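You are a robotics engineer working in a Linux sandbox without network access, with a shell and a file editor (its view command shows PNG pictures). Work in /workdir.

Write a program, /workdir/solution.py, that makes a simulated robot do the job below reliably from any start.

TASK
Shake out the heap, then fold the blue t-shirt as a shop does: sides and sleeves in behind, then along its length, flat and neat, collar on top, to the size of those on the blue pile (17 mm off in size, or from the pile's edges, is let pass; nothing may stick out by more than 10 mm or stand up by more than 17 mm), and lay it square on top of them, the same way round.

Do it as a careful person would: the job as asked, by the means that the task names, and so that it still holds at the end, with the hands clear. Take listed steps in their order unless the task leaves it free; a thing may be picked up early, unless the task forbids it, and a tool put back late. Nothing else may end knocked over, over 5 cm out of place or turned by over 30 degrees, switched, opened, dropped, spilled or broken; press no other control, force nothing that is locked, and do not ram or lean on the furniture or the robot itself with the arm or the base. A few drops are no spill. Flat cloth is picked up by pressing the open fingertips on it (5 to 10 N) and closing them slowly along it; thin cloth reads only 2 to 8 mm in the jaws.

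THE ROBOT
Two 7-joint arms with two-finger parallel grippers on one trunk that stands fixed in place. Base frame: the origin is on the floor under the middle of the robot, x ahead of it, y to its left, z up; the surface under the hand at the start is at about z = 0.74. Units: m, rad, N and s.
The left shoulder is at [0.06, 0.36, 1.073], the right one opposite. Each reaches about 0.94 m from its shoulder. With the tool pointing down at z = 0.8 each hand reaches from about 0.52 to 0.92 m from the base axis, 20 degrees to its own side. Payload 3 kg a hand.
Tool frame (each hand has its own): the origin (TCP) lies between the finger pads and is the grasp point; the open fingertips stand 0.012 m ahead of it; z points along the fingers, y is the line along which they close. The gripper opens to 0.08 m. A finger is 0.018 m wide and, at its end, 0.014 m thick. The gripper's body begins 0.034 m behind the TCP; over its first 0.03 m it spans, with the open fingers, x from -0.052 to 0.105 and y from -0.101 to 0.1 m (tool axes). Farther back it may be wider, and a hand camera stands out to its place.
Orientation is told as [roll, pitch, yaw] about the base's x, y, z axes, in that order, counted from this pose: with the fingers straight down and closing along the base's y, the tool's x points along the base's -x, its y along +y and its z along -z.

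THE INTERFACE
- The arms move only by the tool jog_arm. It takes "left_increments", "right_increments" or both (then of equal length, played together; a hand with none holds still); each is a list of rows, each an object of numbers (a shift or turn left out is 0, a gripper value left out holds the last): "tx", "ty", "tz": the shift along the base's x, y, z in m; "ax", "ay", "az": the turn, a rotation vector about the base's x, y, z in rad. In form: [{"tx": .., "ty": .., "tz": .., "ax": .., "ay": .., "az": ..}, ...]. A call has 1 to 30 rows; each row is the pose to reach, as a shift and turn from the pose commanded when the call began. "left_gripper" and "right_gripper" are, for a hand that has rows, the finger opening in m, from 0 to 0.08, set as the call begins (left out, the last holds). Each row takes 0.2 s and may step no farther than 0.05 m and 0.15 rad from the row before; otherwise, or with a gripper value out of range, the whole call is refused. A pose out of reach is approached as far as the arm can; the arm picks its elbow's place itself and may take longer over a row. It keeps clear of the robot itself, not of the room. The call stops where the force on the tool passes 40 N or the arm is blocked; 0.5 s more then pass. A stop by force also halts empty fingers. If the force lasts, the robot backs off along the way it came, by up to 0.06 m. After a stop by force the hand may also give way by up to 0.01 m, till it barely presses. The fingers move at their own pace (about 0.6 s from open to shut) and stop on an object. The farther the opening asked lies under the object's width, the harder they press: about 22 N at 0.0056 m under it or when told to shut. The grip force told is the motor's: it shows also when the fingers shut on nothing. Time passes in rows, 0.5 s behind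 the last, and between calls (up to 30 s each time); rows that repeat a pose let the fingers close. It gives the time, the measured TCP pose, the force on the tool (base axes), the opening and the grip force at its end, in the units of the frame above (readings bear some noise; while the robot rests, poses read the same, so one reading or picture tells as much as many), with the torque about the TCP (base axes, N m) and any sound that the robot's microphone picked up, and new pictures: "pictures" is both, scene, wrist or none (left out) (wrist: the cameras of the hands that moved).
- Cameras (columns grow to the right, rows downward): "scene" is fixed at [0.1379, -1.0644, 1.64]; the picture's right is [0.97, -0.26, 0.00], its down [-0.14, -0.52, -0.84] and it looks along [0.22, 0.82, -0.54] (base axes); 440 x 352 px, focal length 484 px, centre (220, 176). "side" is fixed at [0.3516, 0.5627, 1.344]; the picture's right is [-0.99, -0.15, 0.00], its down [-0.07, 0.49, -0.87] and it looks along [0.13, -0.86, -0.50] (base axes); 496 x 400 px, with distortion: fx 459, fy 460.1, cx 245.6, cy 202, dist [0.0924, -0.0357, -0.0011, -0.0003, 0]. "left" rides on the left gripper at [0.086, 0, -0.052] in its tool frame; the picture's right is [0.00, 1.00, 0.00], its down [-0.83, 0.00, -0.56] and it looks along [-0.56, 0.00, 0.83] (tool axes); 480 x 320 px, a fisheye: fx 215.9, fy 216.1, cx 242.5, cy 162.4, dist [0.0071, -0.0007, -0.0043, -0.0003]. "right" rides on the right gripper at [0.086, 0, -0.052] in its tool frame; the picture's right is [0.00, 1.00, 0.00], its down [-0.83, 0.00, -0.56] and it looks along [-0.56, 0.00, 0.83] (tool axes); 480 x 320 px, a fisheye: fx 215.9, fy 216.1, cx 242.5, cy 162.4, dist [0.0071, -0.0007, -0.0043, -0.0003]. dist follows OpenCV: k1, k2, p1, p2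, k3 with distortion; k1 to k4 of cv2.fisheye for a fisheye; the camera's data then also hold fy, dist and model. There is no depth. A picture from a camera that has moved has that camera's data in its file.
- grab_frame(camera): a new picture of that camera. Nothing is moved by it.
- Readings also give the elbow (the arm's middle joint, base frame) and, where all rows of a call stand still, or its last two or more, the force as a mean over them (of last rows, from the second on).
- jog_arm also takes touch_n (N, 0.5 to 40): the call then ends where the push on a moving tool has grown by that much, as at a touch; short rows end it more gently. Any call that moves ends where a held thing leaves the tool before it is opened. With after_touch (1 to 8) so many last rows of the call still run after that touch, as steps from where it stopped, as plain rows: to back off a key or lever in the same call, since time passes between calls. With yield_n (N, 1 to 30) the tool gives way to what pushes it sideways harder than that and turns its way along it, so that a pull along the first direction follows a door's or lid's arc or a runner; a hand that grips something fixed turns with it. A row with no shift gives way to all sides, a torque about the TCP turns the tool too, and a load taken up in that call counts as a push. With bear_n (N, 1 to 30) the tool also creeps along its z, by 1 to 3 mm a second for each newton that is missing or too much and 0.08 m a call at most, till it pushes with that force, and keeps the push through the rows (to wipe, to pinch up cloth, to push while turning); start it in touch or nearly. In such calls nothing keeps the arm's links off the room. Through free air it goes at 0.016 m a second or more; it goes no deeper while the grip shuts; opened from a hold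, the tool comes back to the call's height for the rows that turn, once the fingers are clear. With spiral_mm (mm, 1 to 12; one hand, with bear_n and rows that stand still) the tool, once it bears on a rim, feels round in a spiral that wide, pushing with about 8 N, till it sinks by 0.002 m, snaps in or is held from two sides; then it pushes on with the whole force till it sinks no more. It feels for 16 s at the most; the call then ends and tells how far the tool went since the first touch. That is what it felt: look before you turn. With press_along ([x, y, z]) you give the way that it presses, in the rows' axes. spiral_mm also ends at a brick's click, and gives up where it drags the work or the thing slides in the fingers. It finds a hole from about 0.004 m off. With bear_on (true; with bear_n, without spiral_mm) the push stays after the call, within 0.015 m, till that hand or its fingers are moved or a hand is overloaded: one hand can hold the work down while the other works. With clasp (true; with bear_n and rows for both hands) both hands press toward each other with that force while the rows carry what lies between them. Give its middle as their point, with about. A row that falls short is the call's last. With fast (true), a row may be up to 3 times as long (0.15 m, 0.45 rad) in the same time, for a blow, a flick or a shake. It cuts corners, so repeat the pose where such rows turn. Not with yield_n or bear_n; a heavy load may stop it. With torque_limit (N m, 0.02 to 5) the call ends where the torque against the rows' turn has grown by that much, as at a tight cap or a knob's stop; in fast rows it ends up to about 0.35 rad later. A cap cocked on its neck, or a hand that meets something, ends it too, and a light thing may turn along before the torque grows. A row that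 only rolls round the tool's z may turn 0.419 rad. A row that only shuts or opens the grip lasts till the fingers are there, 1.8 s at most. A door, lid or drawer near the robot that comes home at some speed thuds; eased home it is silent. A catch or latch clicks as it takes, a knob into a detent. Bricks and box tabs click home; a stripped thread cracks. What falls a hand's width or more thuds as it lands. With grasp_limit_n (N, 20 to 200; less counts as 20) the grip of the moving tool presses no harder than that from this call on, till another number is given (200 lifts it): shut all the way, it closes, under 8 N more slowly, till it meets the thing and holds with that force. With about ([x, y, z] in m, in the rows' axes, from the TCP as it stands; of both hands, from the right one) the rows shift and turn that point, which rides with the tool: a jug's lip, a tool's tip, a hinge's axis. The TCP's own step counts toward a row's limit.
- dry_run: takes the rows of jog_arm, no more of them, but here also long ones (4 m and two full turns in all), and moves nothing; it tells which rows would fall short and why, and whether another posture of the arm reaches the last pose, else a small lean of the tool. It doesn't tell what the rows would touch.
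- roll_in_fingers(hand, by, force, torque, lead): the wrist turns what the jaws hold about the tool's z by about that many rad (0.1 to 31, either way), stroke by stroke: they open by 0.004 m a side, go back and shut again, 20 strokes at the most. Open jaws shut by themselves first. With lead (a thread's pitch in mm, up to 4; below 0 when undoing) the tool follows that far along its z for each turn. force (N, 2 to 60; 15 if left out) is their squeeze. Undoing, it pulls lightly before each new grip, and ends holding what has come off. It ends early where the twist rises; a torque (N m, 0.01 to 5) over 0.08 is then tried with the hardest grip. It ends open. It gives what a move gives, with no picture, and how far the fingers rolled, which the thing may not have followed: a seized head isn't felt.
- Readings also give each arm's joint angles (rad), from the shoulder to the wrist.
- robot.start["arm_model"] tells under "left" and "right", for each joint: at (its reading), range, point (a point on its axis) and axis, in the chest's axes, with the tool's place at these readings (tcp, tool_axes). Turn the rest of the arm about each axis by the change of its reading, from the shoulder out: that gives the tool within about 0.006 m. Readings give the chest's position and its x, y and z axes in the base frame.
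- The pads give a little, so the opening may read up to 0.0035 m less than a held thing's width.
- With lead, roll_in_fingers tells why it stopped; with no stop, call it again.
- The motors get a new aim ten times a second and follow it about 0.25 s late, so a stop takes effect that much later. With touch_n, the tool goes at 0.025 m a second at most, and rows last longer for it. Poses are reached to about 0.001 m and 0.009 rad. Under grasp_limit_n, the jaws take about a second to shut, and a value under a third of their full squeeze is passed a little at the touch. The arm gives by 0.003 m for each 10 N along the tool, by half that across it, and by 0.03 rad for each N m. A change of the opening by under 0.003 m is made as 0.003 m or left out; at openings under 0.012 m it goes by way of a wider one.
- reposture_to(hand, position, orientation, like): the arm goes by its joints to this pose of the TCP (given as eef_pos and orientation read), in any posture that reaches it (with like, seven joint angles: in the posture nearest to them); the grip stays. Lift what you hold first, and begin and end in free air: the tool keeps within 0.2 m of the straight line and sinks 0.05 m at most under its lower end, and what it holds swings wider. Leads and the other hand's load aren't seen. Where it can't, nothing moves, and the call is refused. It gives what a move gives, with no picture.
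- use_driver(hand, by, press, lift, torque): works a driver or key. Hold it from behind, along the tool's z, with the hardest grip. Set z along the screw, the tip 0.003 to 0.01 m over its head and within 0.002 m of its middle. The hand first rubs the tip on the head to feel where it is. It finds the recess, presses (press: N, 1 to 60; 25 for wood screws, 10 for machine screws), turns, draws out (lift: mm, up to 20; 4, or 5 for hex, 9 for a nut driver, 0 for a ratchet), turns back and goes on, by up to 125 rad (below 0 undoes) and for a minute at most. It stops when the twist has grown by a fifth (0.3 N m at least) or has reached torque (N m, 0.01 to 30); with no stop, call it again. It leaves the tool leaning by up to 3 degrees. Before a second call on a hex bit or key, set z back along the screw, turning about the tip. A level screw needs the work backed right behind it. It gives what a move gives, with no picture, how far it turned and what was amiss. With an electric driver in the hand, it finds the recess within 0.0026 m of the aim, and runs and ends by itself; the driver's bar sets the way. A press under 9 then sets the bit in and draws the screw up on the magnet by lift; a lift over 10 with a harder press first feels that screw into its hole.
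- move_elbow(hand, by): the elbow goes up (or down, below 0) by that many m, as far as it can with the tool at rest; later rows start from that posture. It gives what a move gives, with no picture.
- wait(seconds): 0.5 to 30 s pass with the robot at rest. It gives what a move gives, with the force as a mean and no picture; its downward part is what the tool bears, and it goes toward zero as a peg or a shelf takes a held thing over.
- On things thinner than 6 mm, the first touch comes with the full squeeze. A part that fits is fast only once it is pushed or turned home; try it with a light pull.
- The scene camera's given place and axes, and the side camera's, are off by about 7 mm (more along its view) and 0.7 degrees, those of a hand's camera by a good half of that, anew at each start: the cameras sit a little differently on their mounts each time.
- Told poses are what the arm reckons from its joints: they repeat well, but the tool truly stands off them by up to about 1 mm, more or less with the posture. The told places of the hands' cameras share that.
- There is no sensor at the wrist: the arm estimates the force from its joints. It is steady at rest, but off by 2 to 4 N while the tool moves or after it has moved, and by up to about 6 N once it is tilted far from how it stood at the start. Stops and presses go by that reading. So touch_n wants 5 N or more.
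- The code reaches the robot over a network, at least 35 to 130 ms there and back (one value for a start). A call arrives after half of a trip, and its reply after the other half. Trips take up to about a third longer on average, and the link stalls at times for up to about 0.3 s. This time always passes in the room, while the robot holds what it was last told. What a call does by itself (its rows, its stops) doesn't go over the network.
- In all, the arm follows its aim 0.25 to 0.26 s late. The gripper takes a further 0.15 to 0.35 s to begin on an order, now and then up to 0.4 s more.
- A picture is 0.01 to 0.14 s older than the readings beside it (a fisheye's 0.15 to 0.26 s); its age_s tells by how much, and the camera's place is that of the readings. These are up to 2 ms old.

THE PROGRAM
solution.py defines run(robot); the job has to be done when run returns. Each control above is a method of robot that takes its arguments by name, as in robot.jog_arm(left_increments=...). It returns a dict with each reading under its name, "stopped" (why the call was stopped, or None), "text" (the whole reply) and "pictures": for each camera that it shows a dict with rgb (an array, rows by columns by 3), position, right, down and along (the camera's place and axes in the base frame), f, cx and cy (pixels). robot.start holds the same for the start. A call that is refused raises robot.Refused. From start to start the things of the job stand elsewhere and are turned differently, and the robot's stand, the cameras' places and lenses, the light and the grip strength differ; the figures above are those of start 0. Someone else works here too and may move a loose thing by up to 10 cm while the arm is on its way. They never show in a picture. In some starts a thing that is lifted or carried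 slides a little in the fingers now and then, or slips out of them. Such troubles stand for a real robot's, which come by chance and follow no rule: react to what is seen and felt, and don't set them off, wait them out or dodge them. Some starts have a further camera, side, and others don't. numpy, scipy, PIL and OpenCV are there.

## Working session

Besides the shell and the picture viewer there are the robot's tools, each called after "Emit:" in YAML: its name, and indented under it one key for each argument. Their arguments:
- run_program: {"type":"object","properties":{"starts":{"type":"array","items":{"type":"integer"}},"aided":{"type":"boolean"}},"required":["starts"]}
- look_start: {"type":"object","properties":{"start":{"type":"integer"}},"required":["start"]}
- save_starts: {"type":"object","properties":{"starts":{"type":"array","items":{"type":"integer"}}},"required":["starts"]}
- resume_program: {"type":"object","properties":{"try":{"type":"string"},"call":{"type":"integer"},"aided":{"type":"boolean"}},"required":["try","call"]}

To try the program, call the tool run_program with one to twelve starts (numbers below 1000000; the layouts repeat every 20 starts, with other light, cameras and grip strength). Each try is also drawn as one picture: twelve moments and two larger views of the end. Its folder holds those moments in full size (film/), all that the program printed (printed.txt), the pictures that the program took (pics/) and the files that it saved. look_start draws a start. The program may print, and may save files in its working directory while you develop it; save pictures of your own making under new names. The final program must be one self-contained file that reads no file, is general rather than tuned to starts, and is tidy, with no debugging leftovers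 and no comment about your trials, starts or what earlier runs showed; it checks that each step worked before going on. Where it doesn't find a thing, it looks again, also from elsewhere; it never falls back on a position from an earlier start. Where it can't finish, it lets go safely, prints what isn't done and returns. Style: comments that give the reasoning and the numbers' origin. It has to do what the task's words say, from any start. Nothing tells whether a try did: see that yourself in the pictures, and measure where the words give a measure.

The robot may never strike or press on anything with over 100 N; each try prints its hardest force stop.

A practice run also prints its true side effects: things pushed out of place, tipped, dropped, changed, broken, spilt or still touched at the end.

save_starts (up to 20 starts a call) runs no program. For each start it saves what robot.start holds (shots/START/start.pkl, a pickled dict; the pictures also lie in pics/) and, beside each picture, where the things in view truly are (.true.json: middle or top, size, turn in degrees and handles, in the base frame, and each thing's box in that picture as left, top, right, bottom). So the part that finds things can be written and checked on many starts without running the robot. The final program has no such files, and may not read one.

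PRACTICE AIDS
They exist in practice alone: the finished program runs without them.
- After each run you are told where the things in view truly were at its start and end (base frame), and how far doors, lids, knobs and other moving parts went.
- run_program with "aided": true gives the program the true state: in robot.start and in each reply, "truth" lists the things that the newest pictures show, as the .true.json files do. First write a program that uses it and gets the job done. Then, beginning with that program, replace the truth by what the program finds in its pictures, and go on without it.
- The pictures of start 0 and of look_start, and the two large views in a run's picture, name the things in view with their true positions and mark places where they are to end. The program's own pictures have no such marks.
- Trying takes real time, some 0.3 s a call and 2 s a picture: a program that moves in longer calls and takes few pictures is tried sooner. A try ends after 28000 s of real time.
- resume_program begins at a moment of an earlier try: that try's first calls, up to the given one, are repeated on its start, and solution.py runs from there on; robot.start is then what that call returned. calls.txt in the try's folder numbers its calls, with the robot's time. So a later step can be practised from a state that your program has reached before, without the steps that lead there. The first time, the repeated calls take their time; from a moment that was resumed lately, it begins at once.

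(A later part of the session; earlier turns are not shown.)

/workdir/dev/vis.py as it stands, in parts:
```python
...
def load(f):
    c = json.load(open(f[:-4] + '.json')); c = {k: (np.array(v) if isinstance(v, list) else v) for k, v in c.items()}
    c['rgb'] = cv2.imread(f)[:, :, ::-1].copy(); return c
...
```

View /workdir/view/m.png

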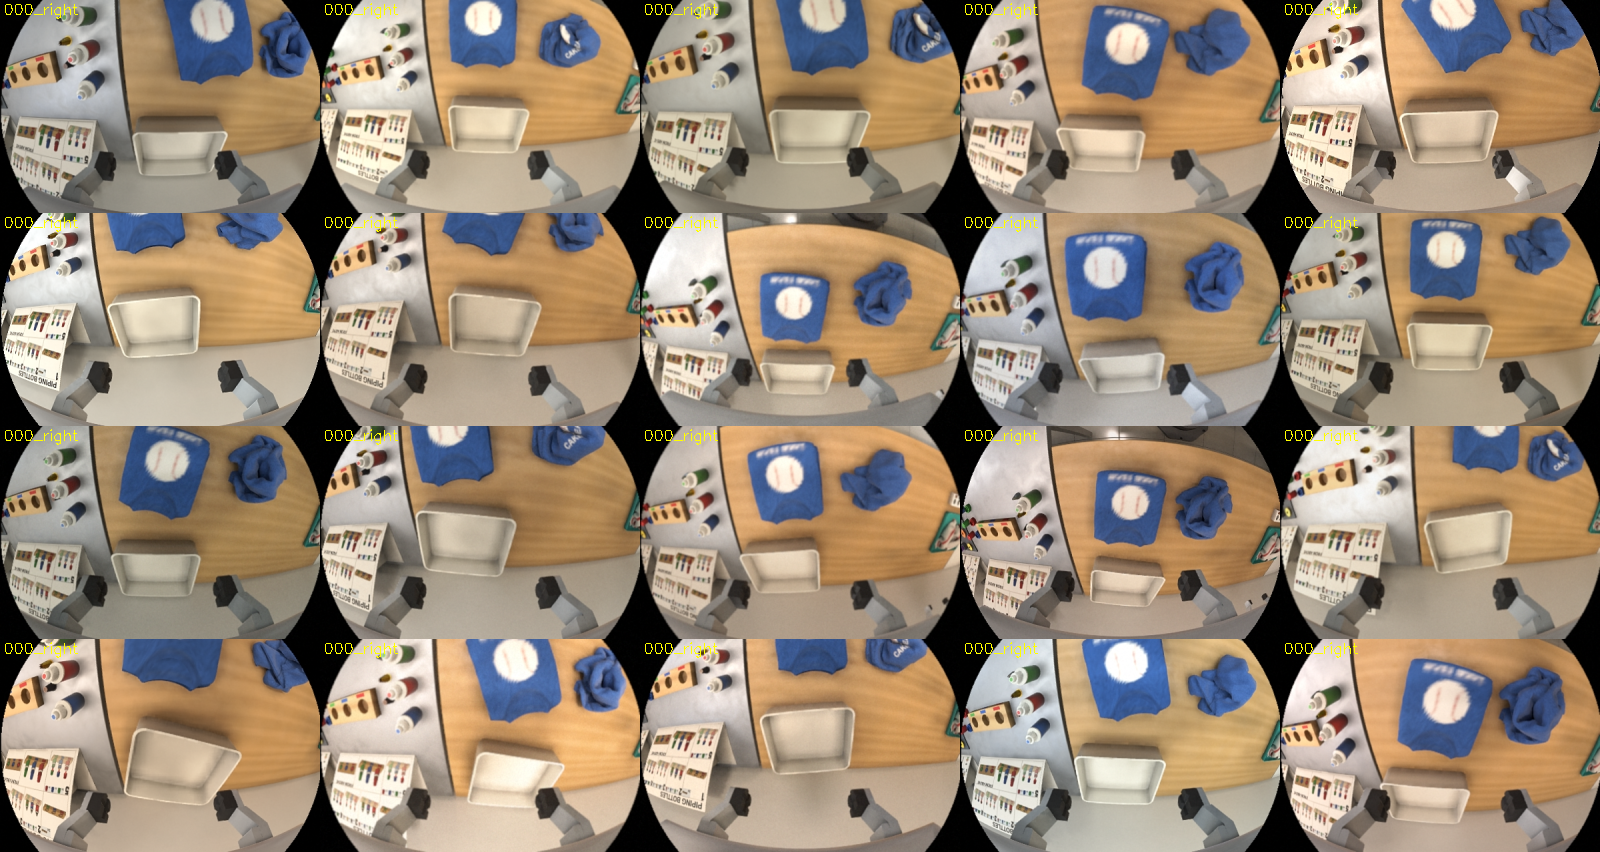

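```bash
mkdir -p /workdir/src && cd /workdir && cat > src/a_arms.py <<'E'
import cv2
import numpy as np
from scipy.optimize import least_squares
from scipy.spatial.transform import Rotation

HANDS = ("left", "right")
SIDE = {"left": 1, "right": -1}
OTHER = {"left": "right", "right": "left"}
QUARTER = np.pi / 2
TABLE = 0.74                                # height of the work top, from the task
SHOULDER = np.array([0.06, 0.36, 1.073])    # the left one, from the task


class Setback(Exception):
    """A step did not work out; the job goes on from a fresh look at the table."""


class GiveUp(Exception):
    """The job cannot be finished."""


def unit(vector):
    return np.asarray(vector, float) / np.linalg.norm(vector)


def heading(angle):
    return np.array([np.cos(angle), np.sin(angle)])


def bearing(vector):
    return float(np.arctan2(vector[1], vector[0]))


def leftward(vector):
    return np.array([-vector[1], vector[0]])


def wrap(angle):
    return (angle + np.pi) % (2 * np.pi) - np.pi


# ---------------------------------------------------------------------------------- hand poses
# A pose is [x, y, z, yaw, lean x, lean y]. At yaw 0 the jaws close along y and the camera sits on
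# the robot's side of the hand; the lean tips the fingers from straight down toward that direction.
# Such poses can be blended linearly, and the wrist then turns the way that its joint allows.

FINGERS_DOWN = np.diag([-1.0, 1.0, -1.0])
# The last joint runs from -3.65 to 2.08 rad (arm_model). As yaw, counted from the arm's own
# direction and positive where the camera swings outward, that is this range, less 0.25 each side.
WRIST_RANGE = (-1.83, 3.40)


def pose_at(xy, z, yaw=0.0, lean=(0.0, 0.0)):
    return np.array([xy[0], xy[1], z, yaw, lean[0], lean[1]], float)


def tipping(lean):
    return Rotation.from_rotvec([lean[1], -lean[0], 0.0])


def attitude(pose):
    return (tipping(pose[4:]) * Rotation.from_rotvec([0, 0, pose[3]])).as_matrix() @ FINGERS_DOWN


def from_shoulder(hand, xy):
    return np.asarray(xy[:2]) - SHOULDER[:2] * [1, SIDE[hand]]


def wrist_turn(hand, xy, yaw):
    return -SIDE[hand] * (yaw - bearing(from_shoulder(hand, xy)))


def unwound(hand, xy, yaw):
    """The same yaw, plus the whole turns that bring it nearest to the middle of the wrist's range."""
    offset = wrist_turn(hand, xy, yaw) - np.mean(WRIST_RANGE)
    return yaw - SIDE[hand] * (wrap(offset) - offset)


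def wrist_distance(hand, pose):
    """Shoulder to wrist centre, which lies 0.207 m behind the TCP and 0.088 m inward (arm_model)."""
    fingers = attitude(pose)[:, 2]
    flange = pose[:3] - 0.207 * fingers - SHOULDER * [1, SIDE[hand], 1]
    return np.linalg.norm(flange - 0.088 * unit(flange - (flange @ fingers) * fingers))


def within_reach(hand, pose):
    """The pose, leaned just enough to keep the wrist where the elbow's range lets it go."""
    pose = pose.copy()
    outward = unit(from_shoulder(hand, pose))
    for _ in range(45):
        distance = wrist_distance(hand, pose)
        if 0.24 <= distance <= 0.685:
            break
        pose[4:] += 0.015 * outward * (1 if distance > 0.5 else -1)
    return pose


class Arms:
    """Moves the hands through poses, and raises Setback where they do not get there."""

    def __init__(self, robot):
        self.robot = robot
        self.state = dict(robot.start)

    def call(self, name, **arguments):
        try:
            reply = getattr(self.robot, name)(**arguments)
        except self.robot.Refused as refusal:
            raise Setback(f"{name} was refused: {refusal}") from refusal
        self.state.update(reply)
        return reply

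    def attitude(self, hand):
        return Rotation.from_euler("xyz", self.state[hand + "_orientation"]).as_matrix() @ FINGERS_DOWN

    def pose(self, hand):
        position, axes = self.state[hand + "_eef_pos"], self.attitude(hand)
        lean = axes[:2, 2] / np.sinc(np.arccos(np.clip(-axes[2, 2], -1, 1)) / np.pi)
        yaw = bearing(-tipping(lean).inv().apply(axes[:, 0]))
        return pose_at(position, position[2], unwound(hand, position, yaw), lean)

    def holds(self, hand):
        # Empty jaws shut to 0.5 mm or less; cloth keeps them 2 mm or more apart.
        return 0.001 < self.state[hand + "_width"] < 0.025

    def rows(self, hand, poses):
        start, axes = self.pose(hand)[:3], self.attitude(hand)
        steps = [np.r_[pose[:3] - start, Rotation.from_matrix(attitude(pose) @ axes.T).as_rotvec()]
                 for pose in poses]
        return [dict(zip(("tx", "ty", "tz", "ax", "ay", "az"), step.tolist())) for step in steps]

    def follow(self, paths, opening=None, **options):
        """Plays equally long lists of poses, one for each hand that moves."""
        paths = {hand: [within_reach(hand, pose) for pose in path] for hand, path in paths.items()}
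        count, done = len(next(iter(paths.values()))), 0
        while done < count:
            # A call takes 30 rows, and its rotation vectors have to stay short of half a turn.
            end = done + 1
            while end < min(count, done + 30) and all(
                    abs(path[end][3] - path[done][3]) < 2.3 for path in paths.values()):
                end += 1
            arguments = {hand + "_increments": self.rows(hand, path[done:end]) for hand, path in paths.items()}
            if opening is not None:
                arguments.update({hand + "_gripper": opening for hand in paths})
            reply = self.call("jog_arm", **arguments, **options)
            if reply["stopped"]:
                if "touch_n" in options and all(self.holds(hand) for hand in paths):
                    return
                raise Setback(f"a move was stopped: {reply['stopped']}")
            for hand, path in paths.items():
                if "bear_n" not in options and np.linalg.norm(self.pose(hand)[:3] - path[end - 1][:3]) > 0.015:
                    raise Setback(f"the {hand} arm fell short")
            done = end

    def line(self, goals, step=0.04, turn=0.12, start=None):
        """Straight paths to the goal poses, in rows no longer than step (m) and turn (rad)."""
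        start = start or {hand: self.pose(hand) for hand in goals}
        changes = {hand: within_reach(hand, goal) - start[hand] for hand, goal in goals.items()}
        count = int(max(1, *(np.ceil(max(np.linalg.norm(change[:3]) / step, np.linalg.norm(change[3:]) / turn))
                             for change in changes.values())))
        return {hand: [start[hand] + change * (row + 1) / count for row in range(count)]
                for hand, change in changes.items()}

    def move(self, *waypoints, step=0.04, turn=0.12, rest=0, opening=None, **options):
        """Goes through the waypoints (each a dict of hand: pose) without a halt, then rests some rows."""
        paths = {hand: [self.pose(hand)] for hand in waypoints[0]}
        for goals in waypoints:
            leg = self.line(goals, step, turn, {hand: path[-1] for hand, path in paths.items()})
            paths = {hand: path + leg[hand] for hand, path in paths.items()}
        self.follow({hand: path[1:] + path[-1:] * rest for hand, path in paths.items()}, opening, **options)

    def dash(self, *waypoints, **options):
        """A quick move of empty hands through free air."""
        self.move(*waypoints, step=0.09, turn=0.3, fast=True, **options)

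    def shifted(self, hands, shift):
        return {hand: self.pose(hand) + np.r_[shift, 0, 0, 0] for hand in hands}

    def stay(self, hands, **options):
        self.follow({hand: [self.pose(hand)] for hand in hands}, **options)

    def straighten_elbow(self, hand):
        """Over many moves the elbow creeps sideways; this puts it back upright, with the hand in place."""
        joints = self.state[hand + "_joint angles"]
        if abs(joints[2]) < 0.35 and abs(joints[4]) < 0.8:
            return
        pose = self.pose(hand)
        swing = -SIDE[hand] * bearing(from_shoulder(hand, pose))
        upright = [swing, 0.1, 0.0, 1.7, 0.0, 1.6, -wrist_turn(hand, pose, pose[3])]
        try:
            self.call("reposture_to", hand=hand, position=list(self.state[hand + "_eef_pos"]),
                      orientation=list(self.state[hand + "_orientation"]), like=[float(a) for a in upright])
        except Setback:
            pass    # nothing has moved, and the present posture still works

E
cat > src/b_eyes.py <<'E'

# ------------------------------------------------------------------------------------- pictures
# Pictures of the hand cameras are redrawn as maps: the view from straight above onto a level
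# plane. A map's rows run along x and its columns along y.

CELL = 0.002    # about one camera pixel from half a metre up
MAP_ORIGIN = np.array([0.12, -0.72])
MAP_XY = MAP_ORIGIN + CELL * np.stack(np.indices((470, 630)), axis=-1)
CAMERA_ON_HAND = np.array([0.086, 0.0, -0.052])     # from the task, in tool axes
CAMERA_SLANT = np.arctan2(0.56, 0.83)               # it looks toward the fingers by this angle
FINGER_ROW = 208                                    # the fingers hide picture rows beyond this one


def camera_over(xy, z, yaw=0.0, tilt=0.25):
    """The hand pose that puts its camera at this place, looking down and ahead by tilt."""
    pose = pose_at(xy, z, yaw, (tilt - CAMERA_SLANT) * heading(yaw))
    pose[:3] -= attitude(pose) @ CAMERA_ON_HAND
    return pose


def project(picture, points, error):
    """Pixels of base-frame points; error is the mount's shift and turn, in the camera's axes."""
    axes = np.array([picture["right"], picture["down"], picture["along"]])
    local = ((points - picture["position"]) @ axes.T - error[:3]) @ Rotation.from_rotvec(error[3:]).as_matrix()
    radius = np.hypot(local[..., 0], local[..., 1]) + 1e-12
    angle = np.arctan2(radius, local[..., 2])
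    scale = angle * np.polyval([*picture["dist"][::-1], 1], angle ** 2) / radius
    return local[..., :2] * scale[..., None] * [picture["f"], picture["fy"]] + [picture["cx"], picture["cy"]]


def disc(diameter):
    size = 2 * int(round(diameter / CELL / 2)) + 1
    return cv2.getStructuringElement(cv2.MORPH_ELLIPSE, (size, size))


def morph(mask, operation, diameter):
    return cv2.morphologyEx(mask.astype(np.uint8), operation, disc(diameter)) > 0


def grown(mask, margin):
    return clearance(mask) <= margin


def clearance(mask):
    """For each cell, the distance to the nearest cell of the mask."""
    return CELL * cv2.distanceTransform((~mask).astype(np.uint8), cv2.DIST_L2, cv2.DIST_MASK_PRECISE)


def closed(mask, diameter):
    """The mask with holes and bays narrower than diameter filled in."""
    return mask | ~grown(~grown(mask, diameter / 2), diameter / 2)


def blobs(mask, least_area):
    """The connected parts of a mask that cover least_area (m^2) or more, largest first."""
    _, labels, stats, _ = cv2.connectedComponentsWithStats(mask.astype(np.uint8))
    areas = stats[1:, cv2.CC_STAT_AREA] * CELL ** 2
    return [labels == index + 1 for index in np.argsort(-areas) if areas[index] >= least_area]


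def outline(mask):
    """Base-frame points round the largest part of a mask, counter-clockwise from above."""
    contours, _ = cv2.findContours(mask.astype(np.uint8), cv2.RETR_EXTERNAL, cv2.CHAIN_APPROX_NONE)
    return MAP_ORIGIN + CELL * max(contours, key=cv2.contourArea)[:, 0, ::-1]


def polygon_mask(corners):
    cells = np.round((np.asarray(corners) - MAP_ORIGIN)[:, ::-1] / CELL * 16).astype(np.int32)
    return cv2.fillPoly(np.zeros(MAP_XY.shape[:2], np.uint8), [cells], 1, shift=4) > 0


def sample(layer, points):
    cells = np.round((np.asarray(points) - MAP_ORIGIN) / CELL).astype(int)
    cells = np.clip(cells, 0, np.array(layer.shape[:2]) - 1)
    return layer[cells[..., 0], cells[..., 1]]


class View:
    """One picture as a map at height z, sorted into blue cloth, its white print and bare wood."""

    def __init__(self, picture, error, z):
        pixels = project(picture, np.dstack([MAP_XY, np.full(MAP_XY.shape[:2], z)]), error).astype(np.float32)
        height, width = picture["rgb"].shape[:2]
        off_centre = np.linalg.norm(pixels - [picture["cx"], picture["cy"]], axis=-1)
        # The fisheye's image circle is as wide as the picture, and dark at its rim.
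        self.seen = (pixels[..., 1] > 1) & (pixels[..., 1] < FINGER_ROW / 320 * height) & (off_centre < 0.46 * width)
        colour = cv2.remap(picture["rgb"].astype(np.float32), pixels, None, cv2.INTER_LINEAR)
        self.colour = colour = cv2.GaussianBlur(colour, (0, 0), 0.6) + 1
        red, green, blue = np.moveaxis(colour, -1, 0)
        # This ratio does not depend on the light's strength: about 0.5 on the cloth, -0.4 on
        # wood and near 0 on anything white or grey. A teal tray is told by its share of green.
        blueness = (blue - red) / (blue + red)
        core = morph(self.seen & (blueness > 0.22) & (blue > 1.15 * green), cv2.MORPH_OPEN, 0.006)
        warm = blueness[self.seen & (blueness < -0.15)]
        self.wood = self.seen & (blueness < 0.6 * (np.median(warm) if warm.size else -0.4))
        # Where blue and red are level, a blurred edge is half cloth and half wood.
        self.blue = self.seen & grown(core, 0.004) & (blue > red)
        # The print is about 0.09 m across, and may lie on the outline where a fold crosses it.
        inner = self.seen & closed(self.blue, 0.11) & ~grown(morph(self.wood, cv2.MORPH_OPEN, 0.008), 0.004)
        self.cloth = self.blue | inner
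        # The cloth reflects little red and the print a lot, so red finds the print's true edge.
        plain = np.median(red[core]) if core.any() else np.inf
        self.white = inner & (red > 2.0 * plain)


def find_emblem(view):
    """The middle of each whole round emblem in a view, with the direction from its lettering to it."""
    found = []
    for blob in blobs(closed(morph(view.white, cv2.MORPH_OPEN, 0.008), 0.012), 0.004):
        rim = outline(blob)
        middle = MAP_XY[polygon_mask(rim)].mean(axis=0)
        radii = np.linalg.norm(rim - middle, axis=1)
        if radii.std() > 0.07 * radii.mean() or not view.seen[grown(blob, 0.01)].all():
            continue
        distance = np.linalg.norm(MAP_XY - middle, axis=-1)
        ring = view.cloth & (distance > radii.mean() + 0.008) & (distance < radii.mean() + 0.05)
        ring &= ~grown(~view.cloth, 0.004)
        red = view.colour[..., 0][ring]
        weight = np.maximum(red - 1.3 * np.median(red), 0) + 1e-6
        found.append((middle, unit(middle - np.average(MAP_XY[ring], axis=0, weights=weight))))
    return found

E
cat > dev/hook.py <<'E'


# ---- development logging (not part of the final program)
import time as _time, json as _json
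_LOG = open('log.txt', 'w'); _T0 = _time.time(); _N = [0]
def log(*a): print(*a, file=_LOG, flush=True)
_call = Arms.call
def _logged(self, name, **kw):
    try: res = _call(self, name, **kw)
    except Setback as e:
        _N[0] += 1; log(f'[{_N[0]}] REFUSED', e); raise
    _N[0] += 1; s = self.state
    import sys
    f = sys._getframe(1); chain = []
    while f is not None and len(chain) < 8:
        if f.f_code.co_name not in ('follow', 'move', 'dash', 'stay', 'run', '<module>', '<dictcomp>', 'wrapper'): chain.append(f.f_code.co_name)
        if f.f_code.co_name == 'run': break
        f = f.f_back
    if name == 'grab_frame': log(f"[{_N[0]}] snap {kw['camera']} {'<'.join(chain[:3])}")
    else:
        log(f"[{_N[0]}] {'<'.join(chain[:3])} {name if name != 'jog_arm' else ''} t={s['time']} real={_time.time()-_T0:.0f}", *[f"{h[0].upper()}{np.round(self.pose(h), 3).tolist()} w={s[h+'_width']} F={s[h+'_contact_force']}" for h in HANDS if h + '_increments' in kw or kw.get('hand') == h], 'STOP ' + str(res['stopped']) if res.get('stopped') else '')
        extra = [l for l in res['text'].split('\n') if l and not l.startswith(('time', 'left_', 'right_', 'chest', 'pictures', 'truth', 'left joints', 'right joints', 'stops so'))]
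        if extra: log('      TEXT', extra)
        log('      Q', s['left_joint angles'], s['right_joint angles'])
    t = res.get('truth')
    if t and name == 'grab_frame':
        for o in (t['things'] if isinstance(t, dict) else t):
            if 't-shirt' in o['name']: log('   TRUTH', _json.dumps({k: v for k, v in o.items() if k != 'box'}))
    return res
Arms.call = _logged
E
cat > dev/x1.py <<'E'

def run(robot):
    a = Arms(robot); zero = np.zeros(6)
    def snap(h): return a.call('grab_frame', camera=h)['pictures'][h]
    a.dash({h: camera_over((0.5, 0.05 + 0.15 * SIDE[h]), 1.22) for h in HANDS}, opening=0.08, rest=1)
    snap('left'); p = snap('right')
    a.dash({h: camera_over((0.55, 0.05 + 0.15 * SIDE[h]), 1.22, tilt=0.55) for h in HANDS}, rest=1)
    snap('left'); snap('right')
    a.dash({'right': camera_over((0.5, -0.35), 1.22), 'left': pose_at((0.45, 0.3), 1.05)}, rest=1)
    p = snap('right')
    E = find_emblem(View(p, zero, 0.782)); log('EMBLEM', E)
    B = E[0][0]
    def view(h, yaw, z, back, aside, tilt):
        xy = B - back * heading(yaw) + aside * leftward(heading(yaw))
        try: a.dash({h: camera_over(xy, z, yaw, tilt)}, rest=1)
        except Setback as e: log('SETBACK', e)
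        log('EMBLEM', find_emblem(View(snap(h), zero, 0.782)))
    for v in [(-1.2, 1.1, 0.05, 0.15, 0.3), (0, 1.0, -0.03, 0, 0.2), (0, 1.08, -0.03, 0, 0.2), (1.5, 1.1, 0.05, -0.15, 0.3), (2.9, 1.0, 0.1, 0, 0.6), (2.9, 1.25, 0.1, 0, 0.35)]: view('right', *v)
    a.dash({'right': pose_at((0.45, -0.48), 1.08)})
    for xy, z, yaw, tilt in [((B[0], B[1] + 0.28), 1.05, 0, 0.25), ((B[0] - 0.03, B[1] + 0.3), 1.25, -1.57, 0.6), ((B[0], B[1] + 0.27), 1.03, -1.57, 0.9), ((B[0] + 0.05, B[1] + 0.25), 1.1, -3.0, 0.4)]:
        try: a.dash({'left': camera_over(xy, z, yaw, tilt)}, rest=1)
        except Setback as e: log('SETBACK', e)
        log('EMBLEM', find_emblem(View(snap('left'), zero, 0.782)))
    a.dash({'left': pose_at((0.45, 0.3), 1.05)})
    for x in (0.28, 0.30, 0.33):
        for ly in (0.2, 0.4):
            for lx in (0, -0.15, -0.3):
                P = a.line({'right': pose_at((0.4, -0.39), 0.95, QUARTER, (0, ly))}, step=0.5, turn=0.5)['right'] + [pose_at((x, -0.39), 0.81, QUARTER, (lx, ly))]
                log('DRY', x, ly, lx, round(wrist_distance('right', P[-1]), 3), robot.dry_run(right_increments=a.rows('right', P))['text'][:300].replace('\n', ' | '))
E
cat src/a_arms.py src/b_eyes.py dev/hook.py dev/x1.py > solution.py
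python3 - <<'E'
import sys,pickle,time; sys.path.insert(0,'/workdir')
import os; os.chdir('/tmp')
from solution import *
for s in (3,7,8,9,10,13,19):
    S=pickle.load(open(f'/workdir/shots/{s}/start.pkl','rb')); t=time.time()
    v=View(S['pictures']['right'],np.zeros(6),0.782); print(s,find_emblem(v),time.time()-t)
class R: start=S
a=Arms(R); print(a.pose('left'),a.pose('right'))
p=camera_over((0.5,-0.1),1.22); print(p,wrist_distance('right',p),within_reach('right',p))
E
```

```text
3 [(array([ 0.53673003, -0.29714623]), array([0.9960111 , 0.08922943]))] 0.16814541816711426
7 [] 0.12982439994812012
8 [(array([ 0.46255463, -0.37831725]), array([0.97556999, 0.21968888]))] 0.10986495018005371
9 [(array([ 0.44973658, -0.33370338]), array([0.92963192, 0.36848947]))] 0.12929940223693848
10 [(array([ 0.52340263, -0.33612035]), array([ 0.93988221, -0.3414988 ]))] 0.13045167922973633
13 [(array([ 0.45531409, -0.40489304]), array([0.90555723, 0.42422412]))] 0.12112736701965332
19 [(array([ 0.41760236, -0.3935627 ]), array([0.94824774, 0.31753144]))] 0.12977123260498047
[ 0.4083 -0.0445  1.0801  0.002   0.      0.    ] [ 0.4206 -0.4024  1.0144  0.      0.      0.    ]
[ 0.56345989 -0.1         1.14207156  0.         -0.34354271 -0.        ] 0.6180437839760868 [ 0.56345989 -0.1         1.14207156  0.         -0.34354271 -0.        ]
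```

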